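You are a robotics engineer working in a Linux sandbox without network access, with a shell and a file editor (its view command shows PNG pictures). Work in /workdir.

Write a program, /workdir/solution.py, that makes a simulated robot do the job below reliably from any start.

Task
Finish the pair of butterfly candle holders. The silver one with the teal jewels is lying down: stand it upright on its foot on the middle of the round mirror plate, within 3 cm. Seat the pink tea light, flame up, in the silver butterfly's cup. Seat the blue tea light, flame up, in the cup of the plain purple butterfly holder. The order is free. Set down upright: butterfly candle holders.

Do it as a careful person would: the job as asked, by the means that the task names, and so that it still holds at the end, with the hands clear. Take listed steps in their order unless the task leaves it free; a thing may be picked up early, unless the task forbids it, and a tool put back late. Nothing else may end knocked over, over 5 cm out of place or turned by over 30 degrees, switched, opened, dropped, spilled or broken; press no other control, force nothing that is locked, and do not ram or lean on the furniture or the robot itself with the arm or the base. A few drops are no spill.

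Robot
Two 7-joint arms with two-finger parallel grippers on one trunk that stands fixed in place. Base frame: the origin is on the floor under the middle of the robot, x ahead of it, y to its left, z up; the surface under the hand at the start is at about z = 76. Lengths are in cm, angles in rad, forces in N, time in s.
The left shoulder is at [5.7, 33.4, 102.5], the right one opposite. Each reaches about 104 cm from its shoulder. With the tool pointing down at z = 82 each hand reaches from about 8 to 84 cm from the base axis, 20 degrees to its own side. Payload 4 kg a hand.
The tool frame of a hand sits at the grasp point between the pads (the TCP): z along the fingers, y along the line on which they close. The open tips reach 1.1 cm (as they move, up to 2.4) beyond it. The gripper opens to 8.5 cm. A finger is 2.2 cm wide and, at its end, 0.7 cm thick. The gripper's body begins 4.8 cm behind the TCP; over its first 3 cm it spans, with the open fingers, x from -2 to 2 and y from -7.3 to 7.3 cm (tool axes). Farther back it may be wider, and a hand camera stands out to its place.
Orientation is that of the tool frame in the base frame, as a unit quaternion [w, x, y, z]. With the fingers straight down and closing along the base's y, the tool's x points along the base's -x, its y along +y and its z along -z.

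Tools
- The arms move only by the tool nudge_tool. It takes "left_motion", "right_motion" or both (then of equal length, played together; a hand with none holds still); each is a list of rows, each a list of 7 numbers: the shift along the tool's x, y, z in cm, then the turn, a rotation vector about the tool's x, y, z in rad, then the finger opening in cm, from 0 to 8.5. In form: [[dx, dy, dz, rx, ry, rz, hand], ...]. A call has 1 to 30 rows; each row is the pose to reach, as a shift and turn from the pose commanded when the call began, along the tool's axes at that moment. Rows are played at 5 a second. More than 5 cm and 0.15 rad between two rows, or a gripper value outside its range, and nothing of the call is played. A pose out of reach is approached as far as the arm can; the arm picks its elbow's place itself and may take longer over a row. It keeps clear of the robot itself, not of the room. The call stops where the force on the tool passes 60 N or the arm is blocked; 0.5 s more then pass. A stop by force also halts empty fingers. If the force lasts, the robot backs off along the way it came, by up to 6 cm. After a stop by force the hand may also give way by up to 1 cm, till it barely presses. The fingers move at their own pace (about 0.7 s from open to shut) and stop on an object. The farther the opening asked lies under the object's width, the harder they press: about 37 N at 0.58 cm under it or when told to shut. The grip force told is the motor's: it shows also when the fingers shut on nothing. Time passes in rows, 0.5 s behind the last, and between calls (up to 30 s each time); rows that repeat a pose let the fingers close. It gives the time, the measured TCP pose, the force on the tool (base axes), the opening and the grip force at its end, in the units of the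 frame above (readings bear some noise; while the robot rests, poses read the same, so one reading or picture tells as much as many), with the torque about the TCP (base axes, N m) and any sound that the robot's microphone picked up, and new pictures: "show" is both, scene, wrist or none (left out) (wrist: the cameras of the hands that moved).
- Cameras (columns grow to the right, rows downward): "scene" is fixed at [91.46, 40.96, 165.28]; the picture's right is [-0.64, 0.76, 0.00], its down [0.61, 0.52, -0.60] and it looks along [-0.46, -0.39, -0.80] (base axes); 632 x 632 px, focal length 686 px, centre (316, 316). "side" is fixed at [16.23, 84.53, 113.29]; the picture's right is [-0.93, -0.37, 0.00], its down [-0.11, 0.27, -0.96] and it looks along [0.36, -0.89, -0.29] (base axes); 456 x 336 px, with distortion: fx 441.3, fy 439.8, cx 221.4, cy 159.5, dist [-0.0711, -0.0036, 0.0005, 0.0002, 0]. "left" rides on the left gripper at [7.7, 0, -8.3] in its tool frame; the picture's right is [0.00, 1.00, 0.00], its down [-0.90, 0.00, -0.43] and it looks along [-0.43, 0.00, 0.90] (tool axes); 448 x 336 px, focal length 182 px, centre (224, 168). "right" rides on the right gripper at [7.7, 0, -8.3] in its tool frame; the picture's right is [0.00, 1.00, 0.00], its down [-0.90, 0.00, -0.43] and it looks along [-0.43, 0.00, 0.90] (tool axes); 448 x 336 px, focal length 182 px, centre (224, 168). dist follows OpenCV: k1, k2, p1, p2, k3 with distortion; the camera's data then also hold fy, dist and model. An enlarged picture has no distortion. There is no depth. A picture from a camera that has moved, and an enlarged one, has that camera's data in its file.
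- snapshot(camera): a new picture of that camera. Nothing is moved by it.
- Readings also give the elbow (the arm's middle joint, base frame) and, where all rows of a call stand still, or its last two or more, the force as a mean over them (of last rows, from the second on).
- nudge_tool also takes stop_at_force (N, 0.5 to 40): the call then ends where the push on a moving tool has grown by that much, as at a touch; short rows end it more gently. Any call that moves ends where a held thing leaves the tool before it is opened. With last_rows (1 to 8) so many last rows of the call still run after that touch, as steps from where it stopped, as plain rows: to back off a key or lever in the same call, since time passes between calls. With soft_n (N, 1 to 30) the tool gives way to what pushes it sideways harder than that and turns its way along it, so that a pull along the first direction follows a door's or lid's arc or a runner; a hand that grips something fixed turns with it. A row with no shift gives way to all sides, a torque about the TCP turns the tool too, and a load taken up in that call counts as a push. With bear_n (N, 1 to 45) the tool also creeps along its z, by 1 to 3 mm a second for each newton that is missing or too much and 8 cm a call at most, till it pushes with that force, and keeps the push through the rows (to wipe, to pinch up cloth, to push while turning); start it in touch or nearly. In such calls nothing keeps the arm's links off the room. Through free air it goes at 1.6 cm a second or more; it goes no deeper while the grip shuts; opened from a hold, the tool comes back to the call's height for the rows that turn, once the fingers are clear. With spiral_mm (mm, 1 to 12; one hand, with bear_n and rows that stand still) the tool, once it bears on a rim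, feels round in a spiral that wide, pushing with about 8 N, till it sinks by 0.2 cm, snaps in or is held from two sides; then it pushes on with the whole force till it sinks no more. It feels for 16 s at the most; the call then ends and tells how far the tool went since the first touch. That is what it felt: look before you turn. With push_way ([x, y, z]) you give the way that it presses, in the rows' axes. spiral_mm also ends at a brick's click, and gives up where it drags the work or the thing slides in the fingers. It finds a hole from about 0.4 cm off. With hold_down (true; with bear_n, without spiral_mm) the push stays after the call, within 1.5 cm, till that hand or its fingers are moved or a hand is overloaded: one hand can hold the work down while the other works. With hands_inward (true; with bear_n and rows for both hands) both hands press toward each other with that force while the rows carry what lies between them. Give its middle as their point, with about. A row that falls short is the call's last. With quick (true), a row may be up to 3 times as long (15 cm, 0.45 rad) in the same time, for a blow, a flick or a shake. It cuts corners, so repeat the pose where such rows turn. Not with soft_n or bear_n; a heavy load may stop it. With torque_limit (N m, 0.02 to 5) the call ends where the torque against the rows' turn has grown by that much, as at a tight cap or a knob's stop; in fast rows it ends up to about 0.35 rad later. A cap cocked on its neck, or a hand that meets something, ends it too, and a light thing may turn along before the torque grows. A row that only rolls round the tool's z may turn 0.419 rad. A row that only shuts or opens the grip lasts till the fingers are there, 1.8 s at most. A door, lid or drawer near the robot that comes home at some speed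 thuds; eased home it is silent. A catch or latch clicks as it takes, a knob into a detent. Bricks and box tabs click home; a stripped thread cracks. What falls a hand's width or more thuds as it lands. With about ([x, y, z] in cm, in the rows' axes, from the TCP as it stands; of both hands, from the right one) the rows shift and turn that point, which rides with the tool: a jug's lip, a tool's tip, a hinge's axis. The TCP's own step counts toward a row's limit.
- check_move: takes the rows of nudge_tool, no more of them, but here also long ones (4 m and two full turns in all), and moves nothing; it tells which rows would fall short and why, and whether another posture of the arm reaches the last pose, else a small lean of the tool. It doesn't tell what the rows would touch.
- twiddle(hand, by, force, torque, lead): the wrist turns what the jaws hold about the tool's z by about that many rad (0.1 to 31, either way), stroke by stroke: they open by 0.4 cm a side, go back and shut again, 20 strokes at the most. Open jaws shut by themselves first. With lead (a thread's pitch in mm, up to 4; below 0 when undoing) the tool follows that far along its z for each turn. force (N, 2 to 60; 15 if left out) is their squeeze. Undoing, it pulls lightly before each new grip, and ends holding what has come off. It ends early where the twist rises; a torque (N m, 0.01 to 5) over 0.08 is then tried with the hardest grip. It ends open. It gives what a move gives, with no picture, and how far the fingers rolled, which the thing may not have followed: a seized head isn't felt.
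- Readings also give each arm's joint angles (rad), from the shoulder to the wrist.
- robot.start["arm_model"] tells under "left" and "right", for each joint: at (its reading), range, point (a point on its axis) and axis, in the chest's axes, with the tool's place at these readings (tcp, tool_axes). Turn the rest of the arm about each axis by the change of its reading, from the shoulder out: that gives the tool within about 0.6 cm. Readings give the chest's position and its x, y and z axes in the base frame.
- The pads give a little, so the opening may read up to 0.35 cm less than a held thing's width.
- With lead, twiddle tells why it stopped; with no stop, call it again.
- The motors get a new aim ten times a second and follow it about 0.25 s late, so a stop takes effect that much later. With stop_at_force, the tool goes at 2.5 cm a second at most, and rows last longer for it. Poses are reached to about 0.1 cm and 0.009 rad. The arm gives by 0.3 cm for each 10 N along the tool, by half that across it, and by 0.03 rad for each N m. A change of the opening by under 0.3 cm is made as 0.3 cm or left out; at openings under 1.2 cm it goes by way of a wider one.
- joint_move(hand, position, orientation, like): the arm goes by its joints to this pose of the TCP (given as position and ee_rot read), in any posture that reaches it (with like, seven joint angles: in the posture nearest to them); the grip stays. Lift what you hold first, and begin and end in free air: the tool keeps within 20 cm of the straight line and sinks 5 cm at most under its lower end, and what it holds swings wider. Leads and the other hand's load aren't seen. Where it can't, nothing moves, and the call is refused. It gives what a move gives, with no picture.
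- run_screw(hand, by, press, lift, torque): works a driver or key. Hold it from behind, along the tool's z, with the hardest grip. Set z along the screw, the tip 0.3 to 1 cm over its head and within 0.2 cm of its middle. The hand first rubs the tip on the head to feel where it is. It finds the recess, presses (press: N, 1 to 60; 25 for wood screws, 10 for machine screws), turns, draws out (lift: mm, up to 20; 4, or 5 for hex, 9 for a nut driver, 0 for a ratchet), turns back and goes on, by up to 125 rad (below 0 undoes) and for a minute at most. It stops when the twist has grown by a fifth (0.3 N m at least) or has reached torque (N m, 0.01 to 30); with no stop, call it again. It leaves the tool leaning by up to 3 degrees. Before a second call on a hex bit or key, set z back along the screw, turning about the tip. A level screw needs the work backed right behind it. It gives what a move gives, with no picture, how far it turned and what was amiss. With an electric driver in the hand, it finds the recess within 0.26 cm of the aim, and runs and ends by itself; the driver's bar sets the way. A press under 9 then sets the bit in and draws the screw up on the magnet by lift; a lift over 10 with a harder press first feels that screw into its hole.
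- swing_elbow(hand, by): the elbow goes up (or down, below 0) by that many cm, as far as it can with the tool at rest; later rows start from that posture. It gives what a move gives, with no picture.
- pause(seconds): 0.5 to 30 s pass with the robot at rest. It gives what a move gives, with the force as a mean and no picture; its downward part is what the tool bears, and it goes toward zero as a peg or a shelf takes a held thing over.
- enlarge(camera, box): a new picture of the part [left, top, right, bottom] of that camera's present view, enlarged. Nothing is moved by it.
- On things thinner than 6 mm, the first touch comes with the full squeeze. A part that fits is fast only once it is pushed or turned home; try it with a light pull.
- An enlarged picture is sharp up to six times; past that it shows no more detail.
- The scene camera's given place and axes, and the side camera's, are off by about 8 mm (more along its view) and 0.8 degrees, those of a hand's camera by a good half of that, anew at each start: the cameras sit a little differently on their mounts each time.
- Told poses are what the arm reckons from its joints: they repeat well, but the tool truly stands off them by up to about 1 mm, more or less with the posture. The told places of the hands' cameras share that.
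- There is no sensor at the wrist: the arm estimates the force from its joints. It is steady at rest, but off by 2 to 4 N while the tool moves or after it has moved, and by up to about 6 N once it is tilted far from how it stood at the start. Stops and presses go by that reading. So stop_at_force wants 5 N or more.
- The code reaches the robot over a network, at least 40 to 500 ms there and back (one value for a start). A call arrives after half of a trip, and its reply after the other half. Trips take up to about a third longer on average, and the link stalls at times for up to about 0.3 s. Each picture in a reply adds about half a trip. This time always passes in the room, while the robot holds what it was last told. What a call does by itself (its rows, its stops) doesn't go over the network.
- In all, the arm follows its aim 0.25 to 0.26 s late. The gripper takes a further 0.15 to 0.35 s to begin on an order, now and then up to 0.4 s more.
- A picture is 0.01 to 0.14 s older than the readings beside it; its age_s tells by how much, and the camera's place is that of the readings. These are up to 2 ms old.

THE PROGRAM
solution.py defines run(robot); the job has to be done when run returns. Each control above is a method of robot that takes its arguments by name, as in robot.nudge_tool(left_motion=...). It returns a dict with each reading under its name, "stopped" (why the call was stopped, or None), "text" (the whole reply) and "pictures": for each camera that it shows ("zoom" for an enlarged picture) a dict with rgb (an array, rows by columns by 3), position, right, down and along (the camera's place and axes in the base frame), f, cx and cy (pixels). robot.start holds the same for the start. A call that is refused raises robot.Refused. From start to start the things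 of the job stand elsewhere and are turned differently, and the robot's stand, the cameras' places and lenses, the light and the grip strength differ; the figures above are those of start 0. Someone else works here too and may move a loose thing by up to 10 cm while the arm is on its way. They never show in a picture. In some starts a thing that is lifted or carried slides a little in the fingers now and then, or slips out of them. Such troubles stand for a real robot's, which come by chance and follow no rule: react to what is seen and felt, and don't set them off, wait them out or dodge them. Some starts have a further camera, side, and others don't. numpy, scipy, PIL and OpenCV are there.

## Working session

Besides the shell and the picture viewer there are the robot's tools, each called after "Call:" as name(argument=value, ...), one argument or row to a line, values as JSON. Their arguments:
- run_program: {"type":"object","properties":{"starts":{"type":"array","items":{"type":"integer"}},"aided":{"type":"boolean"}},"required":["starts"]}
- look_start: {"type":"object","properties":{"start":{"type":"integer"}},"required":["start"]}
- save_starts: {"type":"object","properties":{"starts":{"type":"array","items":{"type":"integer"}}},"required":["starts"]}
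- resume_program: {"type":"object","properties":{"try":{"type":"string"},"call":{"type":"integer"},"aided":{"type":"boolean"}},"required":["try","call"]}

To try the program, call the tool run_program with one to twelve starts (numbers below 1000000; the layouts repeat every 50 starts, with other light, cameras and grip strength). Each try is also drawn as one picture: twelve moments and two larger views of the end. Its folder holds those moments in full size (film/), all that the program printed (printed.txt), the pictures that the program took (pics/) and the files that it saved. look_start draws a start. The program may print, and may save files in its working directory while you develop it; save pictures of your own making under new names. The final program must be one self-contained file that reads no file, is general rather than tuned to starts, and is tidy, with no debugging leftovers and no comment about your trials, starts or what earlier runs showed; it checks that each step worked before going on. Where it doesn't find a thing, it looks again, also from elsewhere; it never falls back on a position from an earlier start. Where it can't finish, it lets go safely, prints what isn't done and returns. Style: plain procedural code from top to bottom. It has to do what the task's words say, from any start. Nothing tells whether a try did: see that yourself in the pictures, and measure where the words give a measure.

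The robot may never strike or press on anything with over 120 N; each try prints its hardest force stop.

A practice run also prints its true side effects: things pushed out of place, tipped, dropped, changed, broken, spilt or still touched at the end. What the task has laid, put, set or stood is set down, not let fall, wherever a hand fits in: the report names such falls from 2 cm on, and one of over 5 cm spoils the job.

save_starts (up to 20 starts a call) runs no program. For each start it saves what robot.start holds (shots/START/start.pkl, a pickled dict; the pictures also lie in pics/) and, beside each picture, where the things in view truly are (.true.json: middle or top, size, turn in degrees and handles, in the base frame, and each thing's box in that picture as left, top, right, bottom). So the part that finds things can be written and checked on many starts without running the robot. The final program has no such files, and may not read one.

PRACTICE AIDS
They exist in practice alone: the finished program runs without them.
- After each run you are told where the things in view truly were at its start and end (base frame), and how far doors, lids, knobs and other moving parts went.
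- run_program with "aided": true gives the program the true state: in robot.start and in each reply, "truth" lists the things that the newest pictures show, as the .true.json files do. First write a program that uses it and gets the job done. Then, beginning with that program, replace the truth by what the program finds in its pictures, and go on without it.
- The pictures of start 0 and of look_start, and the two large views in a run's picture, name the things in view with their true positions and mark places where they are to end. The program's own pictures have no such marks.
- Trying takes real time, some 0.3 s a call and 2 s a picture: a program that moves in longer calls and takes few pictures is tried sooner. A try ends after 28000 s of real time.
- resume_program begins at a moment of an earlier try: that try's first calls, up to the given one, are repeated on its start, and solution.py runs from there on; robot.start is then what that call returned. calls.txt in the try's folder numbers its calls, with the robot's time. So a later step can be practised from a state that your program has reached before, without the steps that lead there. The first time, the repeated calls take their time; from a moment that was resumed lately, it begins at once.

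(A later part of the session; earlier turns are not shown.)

```bash
cd /workdir; ls; ls dev; wc -l dev/p*.py dev/aid.py dev/exp.py; cat dev/p1_base.py
```

```text
dev
pics
runs
shots
solution.py
start0
a.png
aid.py
b.png
exp.py
k1.py
k2.py
k3.py
k4.py
kin.py
lib.py
list.py
m1.py
m2.pkl
m2.py
m3.py
o1.txt
o2.txt
off.py
p1_base.py
p2_motion.py
p3_plan.py
pics.py
sheet.py
tile.py
wing.pkl
  124 dev/p1_base.py
  245 dev/p2_motion.py
  207 dev/p3_plan.py
    6 dev/pics.py
   30 dev/aid.py
   84 dev/exp.py
  696 total
"""Stand the silver butterfly holder on the mirror plate and seat both tea lights.

Lengths are in cm and angles in rad.  A pose is a pair (position, rotation matrix).
A holder's frame has its origin under the middle of the foot, x along the wings,
y from the wings toward the cup and z up.
"""
from types import SimpleNamespace

import cv2
import numpy as np
from scipy import ndimage
from scipy.optimize import least_squares
from scipy.spatial import cKDTree
from scipy.spatial.transform import Rotation

HANDS = ("left", "right")
UP = np.array([0.0, 0.0, 1.0])
TABLE_Z = 76.0
OPEN = 8.5

# Shapes of the things.
MIRROR_RADIUS, MIRROR_HEIGHT = 6.35, 0.3
LIGHT_RADIUS, LIGHT_HEIGHT, FLAME_HEIGHT = 1.9, 1.8, 3.7
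FOOT_RADIUS = 4.25
CUP_Y, CUP_RADIUS, CUP_FLOOR, CUP_RIM = 0.8, 2.11, 0.4, 1.745
WING_HINGE_Y, WING_FOLD = -3.08, np.radians(24)
WING_OUTLINE = np.array([
    (0, 0.4), (0, 5.8), (0.45, 5.4), (1, 6.3), (2, 7.5), (3, 8.55), (4, 9.45), (5, 10.05), (6, 10.45),
    (6.9, 10.68), (6.95, 10.5), (6.4, 9.8), (6.22, 9.1), (6.2, 8), (6.05, 7), (5.85, 6), (5.1, 4.85),
    (4.3, 4.4), (3.65, 4.05), (3.95, 3.5), (4.05, 2.7), (3.85, 1.95), (4.35, 1.7), (4.58, 1.15),
    (4.4, 0.6), (3.9, 0.25), (3.3, 0.4), (3, 0.85), (2.2, 0.45), (1.3, 0.35)])

S = SimpleNamespace()  # the robot, its newest readings and what has been found


class Setback(Exception):
    """A step did not work out; the caller looks again and retries."""


# ---------------------------------------------------------------- geometry

def unit(v):
    return v / np.linalg.norm(v, axis=-1, keepdims=True)


def turn(axis, angle):
    return Rotation.from_euler(axis, angle).as_matrix()


def rotvec(R):
    return Rotation.from_matrix(R).as_rotvec()


def rotmat(w):
    return Rotation.from_rotvec(w).as_matrix()


def compose(a, b):
    return a[0] + a[1] @ b[0], a[1] @ b[1]


def invert(a):
    return -a[1].T @ a[0], a[1].T


def apply(pose, points):
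    return np.asarray(points, float) @ pose[1].T + pose[0]


def shifted(pose, shift):
    return pose[0] + shift, pose[1]


def backed(pose, distance):
    """The tool pose drawn back along the fingers."""
    return pose[0] - distance * pose[1][:, 2], pose[1]


def tool_rotation(heading, lean):
    """Fingers down, their tips swung by `lean` toward `heading`, the camera's side."""
    return turn("z", heading) @ turn("y", -lean) @ np.diag([1.0, -1.0, -1.0])


def between(a, b, count):
    """`count` evenly spaced poses after a, the last one being b."""
    share = np.arange(1, count + 1)[:, None] / count
    return list(zip(a[0] + share * (b[0] - a[0]), a[1] @ rotmat(share * rotvec(a[1].T @ b[1]))))


def steps_along(start, waypoints, step, swing):
    poses = []
    for goal in waypoints:
        count = max(np.linalg.norm(goal[0] - start[0]) / step, np.linalg.norm(rotvec(start[1].T @ goal[1])) / swing, 1)
        poses += between(start, goal, int(np.ceil(count)))
        start = goal
    return poses


def circle(radius, centre=(0, 0, 0), count=48, start=0.0, end=2 * np.pi):
    angle = start + (end - start) * (np.arange(count) + 0.5) / count
    return np.column_stack([radius * np.cos(angle), radius * np.sin(angle), 0 * angle]) + centre


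def on_wing(flat, side, behind=0.0):
    """Points (out from the body, up) of a wing, in the holder's frame."""
    out, up = np.asarray(flat, float).T
    c, s = np.cos(WING_FOLD), np.sin(WING_FOLD)
    return np.column_stack([side * (out * c + behind * s), WING_HINGE_Y + out * s - behind * c, up])


def holder_cloud():
    """Points that cover a holder's surface."""
    grid = np.mgrid[0:7:0.8, 0.5:11:0.8].reshape(2, -1).T
    outline = WING_OUTLINE.astype(np.float32)
    flat = np.vstack([WING_OUTLINE, [p for p in grid if cv2.pointPolygonTest(outline, tuple(p), False) > 0]])
    feelers = [(side * x, -3.1, z) for side in (1, -1) for x, z in ((0.2, 7), (0.5, 8.5), (1.4, 9.6), (2.2, 8.9))]
    return np.vstack([on_wing(flat, 1), on_wing(flat, -1), feelers, circle(FOOT_RADIUS, count=28),
                      circle(CUP_RADIUS, (0, CUP_Y, CUP_RIM), 14)])


HOLDER_CLOUD = holder_cloud()
LIGHT_CLOUD = np.vstack([circle(LIGHT_RADIUS, count=12), circle(LIGHT_RADIUS, (0, 0, LIGHT_HEIGHT), 12),
                         [(0, 0, FLAME_HEIGHT)]])
```

```bash
cd /workdir; cat dev/p2_motion.py
```

```text
# ---------------------------------------------------------------- kinematics and clearance

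# Balls (x, y, z, radius) that cover the hand, in the tool frame; the fingers are added by opening.
HAND_BALLS = np.array(
    [(0, 0, z, 4.3) for z in (-26, -21, -16.5, -12.5)]
    + [(8.2, 0, -9.6, 2.0), (5, 0, -11.3, 1.2), (-4.3, 0, -9.8, 2.3)]
    + [(x, side * y, z, r) for side in (1, -1) for x, y, z, r in
       ((5.5, 2.5, -15.5, 2.8), (0, 1.8, -7, 2.5), (0, 5.6, -7.3, 1.8))])
# Boxes (low corner, high corner) of the trunk: its beam, its pole and the two arm mounts.
TRUNK_BOXES = np.array([[(-7, -48, 60), (17, 48, 74)], [(-10, -4, 74), (-1, 4, 200)],
                        [(1, 28, 74), (11, 38, 107)], [(1, -38, 74), (11, -28, 107)]], float)
# Boxes to keep out of, from the table's near right corner: the glue gun, its stick, the lamp, the trays and jars.
TABLE_BOXES = np.array([[(30, 45.3, 0), (37, 50.3, 13)], [(37, 46, 0), (46, 52.5, 13)], [(26.5, 46, 10.5), (31, 48.5, 12)],
                        [(33.5, 32, 38.5), (90, 51, 43)], [(25, 10, 0), (50, 38, 2.5)],
                        [(52, 0, 0), (90, 160, 16)]], float)


def forward(hand, q):
    """TCP, tool rotation, joint places and joint axes for an array of postures."""
    model = S.robot.start["arm_model"][hand]
    chest = np.array(S.robot.start["chest position"])
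    R, t = np.tile(np.eye(3), (len(q), 1, 1)), np.zeros((len(q), 3))
    places, axes = [], []
    for i in range(7):
        axis, point = unit(np.array(model["axis"][i])), chest + model["point"][i]
        places.append(R @ point + t)
        axes.append(R @ axis)
        K, angle = np.cross(np.eye(3), axis), (q[:, i] - model["at"][i])[:, None, None]
        R = R @ (np.eye(3) + np.sin(angle) * K + (1 - np.cos(angle)) * (K @ K))
        t = places[-1] - R @ point
    return R @ (chest + model["tcp"]) + t, R @ np.transpose(model["tool_axes"]), np.stack(places, 1), np.stack(axes, 1)


def joint_range(hand):
    return np.transpose(S.robot.start["arm_model"][hand]["range"])


def step_toward(hand, q, p, R, damping):
    """One least-motion step of the postures q toward the poses (p, R), and how far off they were."""
    tcp, tool, places, axes = forward(hand, q)
    error = np.hstack([(p - tcp) / 50, rotvec(R @ tool.transpose(0, 2, 1))])
    J = np.concatenate([np.cross(axes, tcp[:, None] - places) / 50, axes], 2)
    move = (J @ np.linalg.solve(J.transpose(0, 2, 1) @ J + damping * np.eye(6), error[..., None]))[..., 0]
    move /= np.maximum(1, np.abs(move).max(1, keepdims=True) / 0.6)
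    return np.clip(q + move, *joint_range(hand)), np.linalg.norm(error, axis=1)


def finger_balls(gap):
    half = gap / 2
    return np.array([(0, side * y, z, r) for side in (1, -1) for y, z, r in
                     ((0.3 * gap + 3.9, -4, 1.7), (half + 1, -2, 1.5), (half + 0.5, 0.3, 1.1))])


def arm_balls(hand, q, gap, load=None):
    """Centres and radii of balls that cover the arm, the hand and the points `load` in the tool frame."""
    tcp, tool, places, _ = forward(hand, q)
    upper = places[:, 1, None] + np.linspace(0.4, 1, 5)[:, None] * (places[:, 3, None] - places[:, 1, None])
    fore = places[:, 3, None] + np.linspace(0.2, 1, 5)[:, None] * (places[:, 5, None] - places[:, 3, None])
    local = np.vstack([HAND_BALLS, finger_balls(gap)])
    if load is not None:
        local = np.vstack([local, np.column_stack([load, np.full(len(load), 0.2)])])
    centres = np.concatenate([upper, fore, tcp[:, None] + local[:, :3] @ tool.transpose(0, 2, 1)], 1)
    return centres, np.r_[[5.5] * 4, 6.5, [5.2] * 5, local[:, 3]]


def box_distance(points, box):
    outside = np.maximum(box[0] - points, points - box[1])
    return np.linalg.norm(np.maximum(outside, 0), axis=-1) + np.minimum(outside.max(-1), 0)


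def thing_points(ignore):
    clouds = [apply(pose, HOLDER_CLOUD if name in ("silver", "purple") else LIGHT_CLOUD)
              for name, pose in S.things.items() if name != "mirror" and name not in ignore]
    return np.vstack(clouds + [np.zeros((1, 3))])


def comfort(hand, q, gap, ignore=(), load=None):
    """For each posture: 1 where it is well clear of everything and of the joints' ends, below 0 where it collides."""
    centres, radii = arm_balls(hand, q, gap, load)
    other = HANDS[hand == "left"]
    other_centres, other_radii = arm_balls(other, S.planned.get(other, joints(other))[None], OPEN)
    bulk = 10 + len(HAND_BALLS)
    room = np.where(centres[:, :bulk, 0] > S.corner[0] - 8, centres[:, :bulk, 2] - TABLE_Z - radii[:bulk], 9)
    gaps = [room[:, :10] / 6, room[:, 10:] / 2, (centres[:, bulk:, 2] - TABLE_Z) / 0.2 + 1]
    gaps += [(box_distance(centres, S.corner + box) - radii) / 2.5 for box in TABLE_BOXES]
    gaps += [(box_distance(centres[:, 4:], box) - radii[4:]) / 5 for box in TRUNK_BOXES]
    gaps.append((cKDTree(thing_points(ignore)).query(centres, distance_upper_bound=14)[0] - radii)
                / np.where(np.arange(len(radii)) < 10, 5, 2.5))
    gaps.append((cKDTree(other_centres[0]).query(centres)[0] - other_radii.max() - radii) / 6)
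    own = np.linalg.norm(centres[:, :4, None] - centres[:, None, 10:bulk], axis=-1).min(1)
    gaps.append((own - 5.5 - radii[10:bulk]) / 4)
    low, high = joint_range(hand)
    gaps.append(np.minimum(q - low, high - q) / 0.25)
    return np.minimum(np.hstack(gaps).min(1), 1)


def postures_for(hand, pose, count=60):
    """Distinct postures that reach the pose."""
    q = np.random.default_rng(0).uniform(*joint_range(hand), (count, 7)) * (0.5, 0.5, 0.7, 1, 0.7, 1, 1)
    q[:, 1] = np.abs(q[:, 1])
    q[0] = joints(hand)
    for damping in [0.02] * 14 + [1e-4] * 8:
        q, error = step_toward(hand, q, *pose, damping)
    q = q[error < 0.005]
    return q[np.unique(np.round(q / 0.35), axis=0, return_index=True)[1]]


def follow(hand, q, poses):
    """The postures that the arm passes from each q along the poses, and whether it keeps up with ease."""
    path, ease = [], np.ones(len(q))
    for pose in poses:
        last = q
        for _ in range(3):
            q, error = step_toward(hand, q, *pose, 1e-4)
        ease = np.minimum(ease, np.minimum(2.5 - np.abs(q - last).max(1) / 0.25, 2 - error / 0.01))
        path.append(q)
        if ease.max() < 0:
            break
    return np.stack(path, 1), np.maximum(ease, -1)


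def rate(hand, q, start, legs):
    """Worst comfort from each posture q at `start` along legs of (waypoints, opening, ignore, load); end postures."""
    score = np.ones(len(q))
    for waypoints, gap, ignore, load in legs:
        if not (score > 0).any():
            break
        path, ease = follow(hand, q, [start] + steps_along(start, waypoints, 3.0, 0.15))
        score = np.minimum(score, ease)
        alive = score > 0
        if alive.any():
            clear = comfort(hand, path[alive].reshape(-1, 7), gap, ignore, load)
            score[alive] = np.minimum(score[alive], clear.reshape(alive.sum(), -1).min(1))
        q, start = path[:, -1], waypoints[-1]
    return score, q


def best_posture(hand, start, legs):
    """Score and posture at `start` from which the legs are best driven."""
    q = postures_for(hand, start)
    if len(q) == 0:
        return -9, None
    score = rate(hand, q, start, legs)[0]
    elbow = forward(hand, q)[2][:, 3, 2]
    liking = score - 0.02 * np.linalg.norm(q - joints(hand), axis=1) + 0.003 * np.minimum(elbow - 125, 0)
    return liking.max(), q[liking.argmax()]


# ---------------------------------------------------------------- motion

def joints(hand):
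    return np.array(S.reading[hand + "_joint angles"], float)


def tool_pose(hand, reading=None):
    reading = reading or S.reading
    w, x, y, z = reading[hand + "_ee_rot"]
    return np.array(reading[hand + "_position"], float), Rotation.from_quat([x, y, z, w]).as_matrix()


def note_reading(hand, reading, aim):
    """Keep the readings and the pose that the hand was last told; return why it stopped, if it did."""
    S.reading = reading
    actual = tool_pose(hand)
    reached = np.linalg.norm(actual[0] - aim[0]) < 0.4 and np.linalg.norm(rotvec(actual[1].T @ aim[1])) < 0.03
    S.aim[hand] = aim if reached and not reading["stopped"] else actual
    return reading["stopped"]


def move(hand, waypoints, gap=None, step=3.0, swing=0.1, **options):
    """Drive the tool along straight lines through the waypoints; return why it stopped, if it did."""
    if gap is not None:
        S.gap[hand] = gap
    poses = steps_along(S.aim[hand], waypoints, step, swing)
    for first in range(0, len(poses), 30):
        chunk, back = poses[first:first + 30], invert(S.aim[hand])
        local = [compose(back, pose) for pose in chunk]
        rows = [np.r_[p, rotvec(R), S.gap[hand]].tolist() for p, R in local]
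        try:
            stopped = note_reading(hand, S.robot.nudge_tool(**{hand + "_motion": rows}, **options), chunk[-1])
        except S.robot.Refused as refusal:
            return str(refusal)
        if stopped:
            return stopped
        if np.linalg.norm(S.aim[hand][0] - chunk[-1][0]) > 1.5:
            return "out of reach"
    return None


def glide(hand, waypoints, **options):
    """A move that has to get through."""
    stopped = move(hand, waypoints, **options)
    if stopped:
        raise Setback(f"the {hand} arm stopped: {stopped}")


def set_fingers(hand, gap):
    """Open or shut the fingers where the tool stands; return their opening."""
    move(hand, [S.aim[hand]] * 3, gap)
    return S.reading[hand + "_finger_gap"]


def joint_route(hand, goal, ignore, load):
    """A clear way in joint space from the present posture to the goal, by at most one stop on the way."""
    start, share = joints(hand), np.linspace(0, 1, 13)[1:, None]
    rng = np.random.default_rng(0)
    spread = rng.normal(size=(150, 7)) * rng.uniform(0.1, 0.7, (150, 1))
    stops = (start + goal) / 2 + np.vstack([np.zeros(7), spread])
    stops = np.clip(stops, *(joint_range(hand) + [[0.3], [-0.3]]))[:, None]
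    routes = np.concatenate([start + share * (stops - start), stops + share * (goal - stops)], 1)
    clear = comfort(hand, routes.reshape(-1, 7), S.gap[hand], ignore, load).reshape(len(routes), -1)
    tcp = forward(hand, routes.reshape(-1, 7))[0].reshape(len(routes), -1, 3)
    length = np.linalg.norm(np.diff(tcp, axis=1), axis=2).sum(1)
    best = np.argmax(clear.min(1) + clear.mean(1) - 0.002 * length - 0.05 * np.linalg.norm(stops[:, 0] - stops[0], axis=1))
    if clear[best].min() < min(0.1, clear[best, 0] - 0.05):
        raise Setback(f"no clear way for the {hand} arm")
    return np.vstack([start, routes[best]])


def travel(hand, goal, pose, ignore=(), load=None):
    """Take the arm by its joints to the posture `goal`, which has the tool at `pose`."""
    route = joint_route(hand, goal, ignore, load)
    tcp, tool, _, _ = forward(hand, route)
    at = 0
    while at < len(route) - 1:
        to = at + 1
        while to < len(route) - 1:
            line = np.linspace(route[at], route[to + 1], to + 2 - at)
            chord = np.linspace(tcp[at], tcp[to + 1], to + 2 - at)
            if (np.abs(line - route[at:to + 2]).max() > 0.05 or np.abs(route[to + 1] - route[at]).max() > 2.0
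                    or np.linalg.norm(chord - tcp[at:to + 2], axis=1).max() > 4.0):
                break
            to += 1
        aim = pose if to == len(route) - 1 else (tcp[to], tool[to])
        x, y, z, w = Rotation.from_matrix(aim[1]).as_quat().tolist()
        try:
            reading = S.robot.joint_move(hand=hand, position=aim[0].tolist(), orientation=[w, x, y, z],
                                         like=route[to].tolist())
        except S.robot.Refused as refusal:
            raise Setback(f"the {hand} arm cannot travel: {refusal}") from None
        if note_reading(hand, reading, aim):
            raise Setback(f"the {hand} arm stopped: {reading['stopped']}")
        at = to
```

```bash
cd /workdir; cat dev/p3_plan.py
```

```text
# ---------------------------------------------------------------- planning a transfer

EASY, TIGHT = 0.55, 0.2  # scores of a plan that is taken at once, and of the worst that is taken at all
LIGHT_LEAN = 0.21        # the hand leans this far off the wings while it seats a light
LIGHT_OPENING = 6.0
LOOK_HEIGHT = 5.5        # a light this far over its seat leaves the cup in view


def holder_grip(dip):
    """The tool in a holder's frame: from behind, across the hind wings, pointing down by `dip`."""
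    return backed((np.array([0, -1.43, 3.1]), tool_rotation(np.pi / 2, np.pi / 2 - dip)), 0.3)


def light_grip(heading, lean):
    """The tool in a light's frame: the finger tips round the upper part of its body."""
    return backed((np.array([0, 0, 0.9]), tool_rotation(heading, lean)), 2.2)


def heading_of(v):
    return np.arctan2(v[1], v[0])


def cloud_of(name):
    return HOLDER_CLOUD if name in ("silver", "purple") else LIGHT_CLOUD


def pick_hover(job):
    pick = compose(S.things[job.name], job.grip)
    return backed(pick, 9.0) if job.name == "silver" else shifted(pick, 8.0 * UP)


def pick_legs(job):
    pick = compose(S.things[job.name], job.grip)
    gap = OPEN if job.name == "silver" else LIGHT_OPENING
    return [([pick, shifted(pick, 3.0 * UP)], gap, [job.name], None)]


def put_pose(job):
    return compose(job.goal, invert(job.held))


def put_hover(job):
    return shifted(put_pose(job), (LOOK_HEIGHT if job.into else 3.0) * UP)


def way_out(name, put):
    """Waypoints that take the open hand clear of what it has set down."""
    if name == "silver":
        return [backed(put, 5.0), shifted(backed(put, 6.0), 7.0 * UP)]
    return [shifted(put, 11.0 * UP)]


def put_legs(job):
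    gap = OPEN if job.name == "silver" else LIGHT_OPENING - 1
    return [([put_pose(job)] + way_out(job.name, put_pose(job)), gap, [job.name, job.into], None)]


def sweep(start, end, corners, height, long_way):
    """Waypoints at one height past the corners, the hand turning evenly with its closing line kept level."""
    line = np.array([start[0], *corners, end[0]])
    line[:, 2] = height
    way = np.r_[0, np.cumsum(np.linalg.norm(np.diff(line, axis=0), axis=1) + 0.01)]
    spin = (heading_of(end[1][:, 1]) - heading_of(start[1][:, 1]) + np.pi) % (2 * np.pi) - np.pi
    pitch = rotvec(start[1].T @ turn("z", -spin) @ end[1])
    spin -= long_way * 2 * np.pi * np.sign(spin)
    shares = np.unique(np.round(np.r_[way / way[-1], np.linspace(0, 1, 7)], 3))
    return [(np.array([np.interp(s * way[-1], way, c) for c in line.T]),
             turn("z", s * spin) @ start[1] @ rotmat(s * pitch)) for s in shares]


def carry_routes(job, start):
    """Ways from `start` to the hover over the goal, as (cost, legs): low and short ones first."""
    load, hover = apply(job.held, cloud_of(job.name)[::2]), put_hover(job)
    gap = 7.4 if job.name == "silver" else 2 * LIGHT_RADIUS
    level = put_pose(job)[0][2] - job.goal[0][2] + TABLE_Z
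    ends = [(2.2, shifted(hover, 7.0 * UP))] if job.into else [(0.0, hover)]
    if job.into:
        ends.insert(0, (0.0, shifted(hover, 7.0 * S.things[job.into][1][:, 1])))
    routes = []
    for end_cost, end in ends:
        aside = unit(np.cross(end[0] - start[0], UP) + 1e-6)
        for rise in (5.3, 8.5, 16.0) if job.name == "silver" else (2.0, 5.5, 13.0):
            for bend in (0, 12, -12):
                for long_way in (0, 1):
                    corners = [(start[0] + end[0]) / 2 + bend * aside] if bend else []
                    way = sweep(start, end, corners, level + rise, long_way) + [end]
                    routes.append((end_cost + 0.4 * rise + 0.06 * abs(bend) + 1.0 * long_way,
                                   [(way, gap, [job.name], load), ([hover], gap, [job.name, job.into], load)]))
    return sorted(routes, key=lambda route: route[0])


def hand_clearance(start, legs):
    """A quick test, without the arm: the least gap between the hand with its load and the loose things."""
    waypoints, gap, ignore, load = legs[0]
    balls = np.vstack([HAND_BALLS, finger_balls(gap), np.column_stack([load, np.full(len(load), 0.2)])])
    centres = np.array([apply(pose, balls[:, :3]) for pose in steps_along(start, waypoints, 3.0, 0.15)])
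    return (cKDTree(thing_points(ignore)).query(centres, distance_upper_bound=9)[0] - balls[:, 3]).min()


def best_route(job, q, start, tries):
    """Score, posture and legs of the best way from any of the postures q at `start` to the end of the job."""
    best = (-9, None, None)
    for _, legs in carry_routes(job, start):
        if hand_clearance(start, legs) < 1.5:
            continue
        score = rate(job.hand, q, start, legs + put_legs(job))[0]
        if score.max() > best[0] + 0.05:
            best = (score.max(), score, legs)
        tries -= 1
        if tries == 0 or best[0] > min(EASY, job.score - 0.1):
            break
    return best


def with_other_parked(hand):
    other = HANDS[hand == "left"]
    S.planned = {other: S.parking[other][1]}


def choose(jobs):
    """The best of the jobs, with the posture to begin it in; None if none can be done."""
    known = {}

    def rated(hand, start, legs):
        key = (hand, np.round(start[0], 2).tobytes(), np.round(start[1], 2).tobytes())
        if key not in known:
            with_other_parked(hand)
            q = postures_for(hand, start)
            known[key] = (q, *rate(hand, q, start, legs))
        return known[key]

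    for job in jobs:
        job.held = invert(job.grip)
        job.score = rated(job.hand, pick_hover(job), pick_legs(job))[1].max(initial=-9)
        if job.score > TIGHT:
            job.score = min(job.score, rated(job.hand, put_hover(job), put_legs(job))[1].max(initial=-9))
    jobs = sorted((job for job in jobs if job.score > TIGHT), key=lambda job: job.cost - min(job.score, 0.8))
    best, best_liking = None, -np.inf
    for job in jobs[:8]:
        if min(job.score, 0.8) - job.cost < best_liking:
            break
        with_other_parked(job.hand)
        q, pick_score, lifted = rated(job.hand, pick_hover(job), pick_legs(job))
        good = pick_score > max(TIGHT, min(job.score, EASY) - 0.1)
        score, scores, _ = best_route(job, lifted[good], pick_legs(job)[0][0][-1], 20)
        scores = np.minimum(scores, pick_score[good]) if score > TIGHT else pick_score[good] - 1
        liking = min(max(scores.max(), job.score - 0.45), 0.8) - job.cost
        if liking > best_liking:
            best, best_liking = job, liking
            job.posture = q[good][np.argmax(scores - 0.02 * np.linalg.norm(q[good] - joints(job.hand), axis=1))]
            job.chain = score  # DEBUG
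    S.planned = {}
    return best


def seat_pose(holder, heading=0.0):
    """Where a light sits in the holder, turned so that a grip from `heading` comes from the cup's open side."""
    return compose(holder, (np.array([0, CUP_Y, CUP_FLOOR]), turn("z", np.pi / 2 - heading)))


def seating_score(hand, holder):
    """How well the hand could seat a light in a holder standing at this pose."""
    job = SimpleNamespace(name="pink", into="silver", goal=seat_pose(holder), held=invert(light_grip(0, -LIGHT_LEAN)))
    with_other_parked(hand)
    q = postures_for(hand, put_hover(job), 30)
    return rate(hand, q, put_hover(job), put_legs(job))[0].max(initial=-9)


def plan_standing():
    """A job that takes the silver holder to the middle of the mirror, facing so that its cup can be served."""
    jobs = []
    for yaw in np.radians(np.arange(0, 360, 15)):
        goal = (S.things["mirror"][0] + MIRROR_HEIGHT * UP, turn("z", yaw))
        serving = max(seating_score(hand, goal) for hand in HANDS)
        jobs += [SimpleNamespace(name="silver", into=None, hand=hand, grip=holder_grip(np.radians(dip)), goal=goal,
                                 cost=cost + 1.5 * (0.8 - np.clip(serving, 0, 0.8)))
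                 for hand in HANDS for dip, cost in ((26, 0.0), (32, 0.3))]
    return choose(jobs)


def plan_seating(light, holder):
    """A job that takes the light straight to the holder's cup."""
    styles = ((0, -LIGHT_LEAN, 0.0), (0, -0.15, 0.3), (np.pi, LIGHT_LEAN, 0.35), (np.pi, 0.15, 0.5))
    return choose([SimpleNamespace(name=light, into=holder, hand=hand, grip=light_grip(heading + side, lean),
                                   goal=seat_pose(S.things[holder], heading), cost=cost)
                   for hand in HANDS for heading in np.radians(np.arange(0, 360, 30)) for side, lean, cost in styles])


def free_spots(name, count):
    """Places on the free strip of the table that both arms reach, those farthest from other things first."""
    spots = np.array([(S.corner[0] + x, y, TABLE_Z) for x in (9, 13, 17, 21) for y in range(-15, 16, 3)], float)
    mirror = apply(S.things["mirror"], circle(MIRROR_RADIUS, count=16))
    room = cKDTree(np.vstack([thing_points([name]), mirror])).query(spots * (1, 1, 1))[0]
    liking = np.minimum(room, 10) - 0.15 * np.abs(spots[:, 1]) - 0.15 * np.maximum(spots[:, 0] - 55, 0)
    order = [i for i in np.argsort(-liking) if room[i] > 4]
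    return spots[order[:count]]


def plan_passing(light):
    """A job that sets the light down where the other arm can take it."""
    hand = HANDS[int(S.things[light][0][1] < 0)]
    return choose([SimpleNamespace(name=light, into=None, hand=hand, grip=light_grip(heading, lean),
                                   goal=(spot, turn("z", spin) @ S.things[light][1]), cost=0.03 * rank + 0.05 * abs(spin) + 0.3 * abs(lean))
                   for rank, spot in enumerate(free_spots(light, 4)) for heading in np.radians(np.arange(0, 360, 60))
                   for lean in (0.0, -0.4) for spin in (0.0, 1.0, -1.0)])
```

```bash
cd /workdir; cat dev/aid.py dev/exp.py dev/off.py; cat runs/010_start4/log.txt
```

```text
import pickle
np.set_printoptions(precision=2,suppress=True,linewidth=160)
NAMES={'silver':'jewelled butterfly candle holder','purple':'plain butterfly candle holder','mirror':'mirror candle plate','pink':'pink battery tea light','blue':'blue battery tea light'}
def poses_of(truth):
    T={t['name']:t for t in truth if 'centre' in t}; out={}
    for k,n in NAMES.items():
        if n not in T: continue
        t=T[n]; R=Rotation.from_euler('ZX',[t['yaw'],-t['tilt']],degrees=True).as_matrix()
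        out[k]=(np.array(t['centre'])-R[:,2]*{'silver':5.35,'purple':5.35,'mirror':0.15}.get(k,1.85),R)
    return out
def init(robot):
    S.robot=robot; S.reading=robot.start; S.things=poses_of(robot.start['truth']); S.corner=np.r_[S.things['silver'][0][:2]-(40.1,91.7),76]
    S.planned={}; S.gap={h:8.5 for h in HANDS}; S.aim={h:tool_pose(h) for h in HANDS}; S.log=[]
def shot(hand,X,rad,tag):
    p,R=tool_pose(hand); c0=S.robot.start['pictures'][hand]; H,W=c0['rgb'].shape[:2]
    if X is None: r=S.robot.snapshot(camera=hand); z=r['pictures'][hand]
    else:
        d=R.T@(X-p)-[7.7,0,-8.3]; D=d@[-0.432,0,0.902]; u=W/2+c0['f']*d[1]/D; v=H/2+c0['f']*(d@[-0.902,0,-0.432])/D
        hh=min(rad*c0['f']/D,H/2); hw=hh*W/H; u=np.clip(u,hw,W-hw); v=np.clip(v,hh,H-hh)
        r=S.robot.enlarge(camera=hand,box=[int(u-hw),int(v-hh),int(u+hw),int(v+hh)]); z=r['pictures']['zoom']
    tr=poses_of(r['truth']); S.things.update(tr)
    S.log.append(dict(tag=tag,hand=hand,tool=(p,R),gap=S.reading[hand+'_finger_gap'],pic=z,truth=tr)); pickle.dump(S.log,open('log.pkl','wb'))
def go(hand,start,legs,ignore=()):
    sc,q=best_posture(hand,start,legs or [([start],8.5,(),None)]); print('plan',hand,round(sc,2),q)
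    travel(hand,q,start,ignore)
def say(tag,h='right'): print(tag,S.reading[h+'_position'],'err',tool_pose(h)[0]-S.aim[h][0],'F',S.reading[h+'_force'],S.reading[h+'_finger_gap'],S.reading[h+'_grip_force'],S.reading['time_s'])

import builtins
def print(*a,**k):
    with open('log.txt','a') as f: builtins.print(*a,**k,file=f)
def rest(hand,where):
    pose,q=where[hand]
    if np.abs(joints(hand)-q).max()>0.3: travel(hand,q,pose)
def setup_poses():
    S.parking={};S.lookout={}
    for hand,side in zip(HANDS,(1,-1)):
        for d,pose in ((S.lookout,(np.array([50,side*27,116.]),tool_rotation(np.pi+side*-0.0,-0.3))),(S.parking,(np.array([30,side*58,108.]),tool_rotation(np.pi+0.8,0)))):
            S.planned={HANDS[hand=='left']:np.array([0,0,0,0.1,0,0,0.])}
            q=postures_for(hand,pose,120); sc=comfort(hand,q,8.5)-0.2*np.linalg.norm(q-joints(hand),axis=1); d[hand]=(pose,q[sc.argmax()])
    S.planned={}
def fix(name):
    old=S.things[name][0].copy(); S.things.update(poses_of(S.robot.snapshot(camera='scene')['truth'])) if False else None
def upd(hand,tag,X=None,rad=0):
    old=dict(S.things); shot(hand,X,rad,tag)
    for k in S.things:
        if k in old and k!=S.holding and np.linalg.norm(old[k][0]-S.things[k][0])>0.6: print('  MOVED',k,old[k][0],S.things[k][0],'at',tag,S.reading['time_s'])
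def survey():
    for h in HANDS: rest(h,S.lookout)
    for h in HANDS: upd(h,'survey')
    r=S.robot.snapshot(camera='scene'); S.log.append(dict(tag='scene',pic=r['pictures']['scene'],truth=dict(S.things)))
def held_report(job,tag):
    h=job.hand; act=compose(invert(tool_pose(h)),S.things[job.name]); d=act[0]-job.held[0]; w=np.degrees(rotvec(act[1]@job.held[1].T))
    if np.abs(d).max()>0.2 or np.abs(w[:2]).max()>2: print('  SLID',job.name,tag,d,w,S.reading[h+'_finger_gap'],S.reading['time_s'])
    return act
def transfer(job):
    h=job.hand; name=job.name; silver=name=='silver'
    print('job',name,h,job.into,round(job.score,2),round(job.chain,2),'goal yaw',round(np.degrees(heading_of(job.goal[1][:,1]))),S.reading['time_s'])
    rest(HANDS[h=='left'],S.parking)
    set_fingers(h,OPEN if silver else LIGHT_OPENING)
    travel(h,job.posture,pick_hover(job)); p0=S.things[name][0]
    mid=lambda:apply(S.things[name],[0,-1.5,5] if silver else [0,0,1.5])
    upd(h,'hover_'+name)
    if np.linalg.norm(S.things[name][0]-p0)>1: raise Setback('moved')
    upd(h,'hoverzoom_'+name,mid(),6.5 if silver else 3)
    pick=compose(S.things[name],job.grip)
    glide(h,[backed(pick,4) if silver else shifted(pick,3.5*UP)]); upd(h,'near_'+name,mid(),6.5 if silver else 3)
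    if np.linalg.norm(S.things[name][0]-p0)>1: raise Setback('moved')
    glide(h,[pick],step=0.5,stop_at_force=6); g=set_fingers(h,0); print('  grip',g,S.reading[h+'_grip_force'],S.reading['time_s']); S.holding=name
    if g<3: raise Setback('missed')
    upd(h,'gripped_'+name,None if silver else mid(),3)
    glide(h,[shifted(pick,(3 if silver else 2)*UP)])
    sc,_,legs=best_route(job,joints(h)[None],S.aim[h],30)
    if sc>TIGHT:
        for leg in legs: glide(h,leg[0])
    else:
        print('  by joints'); hv=shifted(put_hover(job),7*UP); glide(h,[shifted(S.aim[h],6*UP)])
        sc,q=best_posture(h,hv,put_legs(job)); travel(h,q,hv,[name],apply(job.held,cloud_of(name)[::2])); glide(h,[put_hover(job)])
    g0=S.things[job.into or 'mirror'][0]
    upd(h,'over_'+name); held_report(job,'over')
    if np.linalg.norm(S.things[job.into or 'mirror'][0]-g0)>1: print('  target moved'); job.goal=shifted(job.goal,S.things[job.into or 'mirror'][0]-g0); glide(h,[shifted(S.aim[h],8*UP),shifted(put_hover(job),8*UP),put_hover(job)])
    put=put_pose(job)
    if job.into:
        upd(h,'cup_'+job.into,apply(S.things[job.into],[0,0.5,1]),4.6); upd(h,'held_'+name,apply(tool_pose(h),job.held[0])+1.5*UP,3)
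        glide(h,[shifted(put,2.0*UP)]); upd(h,'close_'+job.into,apply(S.things[job.into],[0,0.8,2.3]),4.3)
        for d in [(0,0),(.1,0),(-.1,0),(0,.1),(0,-.1),(.1,.1),(-.1,-.1),(-.1,.1),(.1,-.1)]:
            o=np.array([*d,0]); glide(h,[shifted(put,1.7*UP+o)]); move(h,[shifted(put,0.75*UP+o)],step=0.15,stop_at_force=5)
            z=tool_pose(h)[0][2]-put[0][2]; print('  try',d,round(z,2),end=';')
            if z<1.05: break
            glide(h,[shifted(put,1.7*UP+o)])
        print()
    else:
        glide(h,[shifted(put,1*UP)]); move(h,[shifted(put,-0.6*UP)],step=0.2,stop_at_force=5); print('  down',round(tool_pose(h)[0][2]-put[0][2],2))
    set_fingers(h,OPEN if silver else 5); S.holding=None
    glide(h,way_out(name,S.aim[h]),step=2); S.things[name]=job.goal; upd(h,'after_'+name)
    if job.into: upd(h,'seated_'+job.into,apply(S.things[job.into],[0,0.5,1]),4.6)
def done(name,holder):
    g=apply(S.things[holder],[0,0,0.3] if holder=='mirror' else [0,CUP_Y,CUP_FLOOR])
    return np.linalg.norm(S.things[name][0]-g)<(1.5 if holder=='mirror' else 0.3) and S.things[name][1][2,2]>0.99
def run(robot):
    init(robot); S.holding=None; setup_poses()
    for h in HANDS: shot(h,None,0,'startfingers')
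    for attempt in range(8):
        try:
            survey()
            if not done('blue','purple'): job=plan_seating('blue','purple') or plan_passing('blue')
            elif not done('silver','mirror'): job=plan_standing()
            elif not done('pink','silver'): job=plan_seating('pink','silver') or plan_passing('pink')
            else: print('DONE',S.reading['time_s']); return
            if job is None: print('NO PLAN'); return
            if job.name!='silver' and S.things[job.name][1][2,2]<0.9: print('TIPPED'); return
            transfer(job)
        except Setback as e:
            print('SETBACK',e,S.reading['time_s'],S.reading[job.hand+'_position']); S.holding=None
            set_fingers(job.hand,OPEN); move(job.hand,[backed(S.aim[job.hand],4),shifted(backed(S.aim[job.hand],4),6*UP)]); upd(job.hand,'setback'); print('   ',job.name,S.things[job.name][0],S.things[job.name][1][:,2])
import pickle,json,glob,time,sys,os
src=''.join(open(f).read() for f in sorted(glob.glob('/workdir/dev/p[0-9]_*.py')))
exec(src)
np.set_printoptions(precision=2,suppress=True,linewidth=160)
def truth_of(s):
    T={}
    for f in glob.glob(f'/workdir/shots/{s}/pics/*.true.json'):
        for t in json.load(open(f))['things']:
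            if 'centre' in t: T[t['name']]=t
    return T
NAMES={'silver':'jewelled butterfly candle holder','purple':'plain butterfly candle holder','mirror':'mirror candle plate','pink':'pink battery tea light','blue':'blue battery tea light'}
def poses_of(T):
    out={}
    for k,n in NAMES.items():
        if n not in T: continue
        t=T[n]; R=Rotation.from_euler('ZX',[t['yaw'],-t['tilt']],degrees=True).as_matrix()
        out[k]=(np.array(t['centre'])-R[:,2]*{'silver':5.35,'purple':5.35,'mirror':0.15}.get(k,1.85),R)
    return out
def load(s):
    d=pickle.load(open(f'/workdir/shots/{s}/start.pkl','rb'))
    S.robot=SimpleNamespace(start=d); S.reading=d; S.things=poses_of(truth_of(s)); S.corner=np.r_[S.things['silver'][0][:2]-(40.1,91.7),76]
    S.planned={}; S.gap={h:8.5 for h in HANDS}; S.aim={h:tool_pose(h) for h in HANDS}
job blue left None 1.0 1.0 goal yaw -101 5.8
  grip 3.71 35.5 41.6
  down -0.01
job blue right purple 1.0 1.0 goal yaw 1 72.9
  grip 3.71 35.6 105.1
SETBACK the right arm stopped: stopped in row 6 (right hand): the held thing left the tool; the commanded pose is now the measured one 108.5 [48.32, 7.52, 92.12]
  MOVED blue [49.   11.9  76.05] [52.04  9.46 77.9 ] at setback 112.5
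    blue [52.04  9.46 77.9 ] [-0.78 -0.63  0.  ]
NO PLAN
```

```bash
cd /workdir; for s in 0 2 7 9 13; do echo "== $s"; cat runs/010_start$s/log.txt; done; ls runs/010_start4; cat runs/010_start4/printed.txt | head -30
```

```text
== 0
job blue left purple 1.0 0.97 goal yaw 172 2.2
  grip 3.65 36.6 37.0
  try (0, 0) 0.77;
job silver right None 0.81 0.81 goal yaw -75 79.7
  grip 7.37 36.5 104.5
  down 0.06
job pink right silver 1.0 0.84 goal yaw -15 136.8
  MOVED pink [42.7  -3.3  75.95] [43.7   3.4  76.05] at near_pink 165.7
SETBACK moved 165.7 [42.3, -3.02, 82.47]
    pink [43.7   3.4  75.95] [0. 0. 1.]
job pink right silver 1.0 0.87 goal yaw -45 189.5
  grip 3.72 36.8 221.0
  try (0, 0) 0.98;
DONE 253.6
== 2
job blue right purple 1.0 0.84 goal yaw 172 3.3
  grip 3.72 38.5 38.3
  try (0, 0) 0.71;
job silver right None 0.81 0.81 goal yaw -75 81.9
  grip 7.36 38.5 114.7
  down 0.01
job pink left silver 1.0 1.0 goal yaw 14 153.4
  grip 3.76 38.5 200.6
  try (0, 0) 0.74;
DONE 249.5
== 7
job blue left purple 0.83 1.0 goal yaw -25 10.5
  grip 3.63 35.8 49.0
  try (0, 0) 0.74;
job silver right None 0.81 -1.0 goal yaw 0 91.1
  grip 7.36 38.6 121.3
  by joints
  SLID silver over [-0.02  0.13 -0.37] [-4.59 -3.1   2.35] 7.33 141.4
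  down 0.11
job pink left silver 1.0 0.97 goal yaw 84 167.9
  grip 3.59 38.2 215.6
  SLID pink over [ 0.    0.04 -0.12] [ -3.62   0.02 -11.28] 3.51 224.4
  try (0, 0) 0.81;
DONE 263.5
== 9
job blue left purple 1.0 0.97 goal yaw -156 4.0
  grip 3.76 21.6 46.0
  try (0, 0) 0.73;
job silver right None 0.81 -0.06 goal yaw -60 96.6
  grip 7.36 22.1 129.6
  by joints
  down 0.03
SETBACK no clear way for the right arm 157.7 [55.85, 3.53, 89.17]
    silver [59.5  -2.8  76.35] [ 0. -0.  1.]
SETBACK no clear way for the right arm 160.9 [54.07, 6.66, 96.94]
    silver [59.5  -2.8  76.35] [ 0. -0.  1.]
SETBACK no clear way for the right arm 164.3 [53.53, 7.56, 97.51]
    silver [59.5  -2.8  76.35] [ 0. -0.  1.]
job pink left silver 1.0 0.96 goal yaw 30 188.3
  grip 3.76 22.0 230.0
  try (0, 0) 0.74;
DONE 274.4
== 13
job blue left None 1.0 1.0 goal yaw 94 6.0
  grip 3.75 26.2 47.9
  down -0.07
job blue right purple 1.0 0.85 goal yaw 93 86.9
  MOVED blue [54.   -0.1  75.95] [54.2   7.2  75.95] at near_blue 112.4
SETBACK moved 112.4 [54.44, -0.08, 82.45]
    blue [54.2   7.2  75.95] [0. 0. 1.]
job blue right purple 1.0 0.87 goal yaw 93 125.4
  grip 3.75 25.8 155.2
  try (0, 0) 0.76;
job silver right None 0.81 -0.12 goal yaw -30 179.6
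  grip 7.37 26.2 208.5
  by joints
  down 0.08
job pink right silver 1.0 0.85 goal yaw 60 252.4
  grip 3.75 25.4 282.8
  SLID pink over [-0.2   0.03 -0.03] [-1.02  0.23  0.24] 3.75 292.1
  try (0, 0) 0.9;
DONE 319.4
calls.txt
film
film.png
log.pkl
log.txt
pics
printed.txt
solution.py
```

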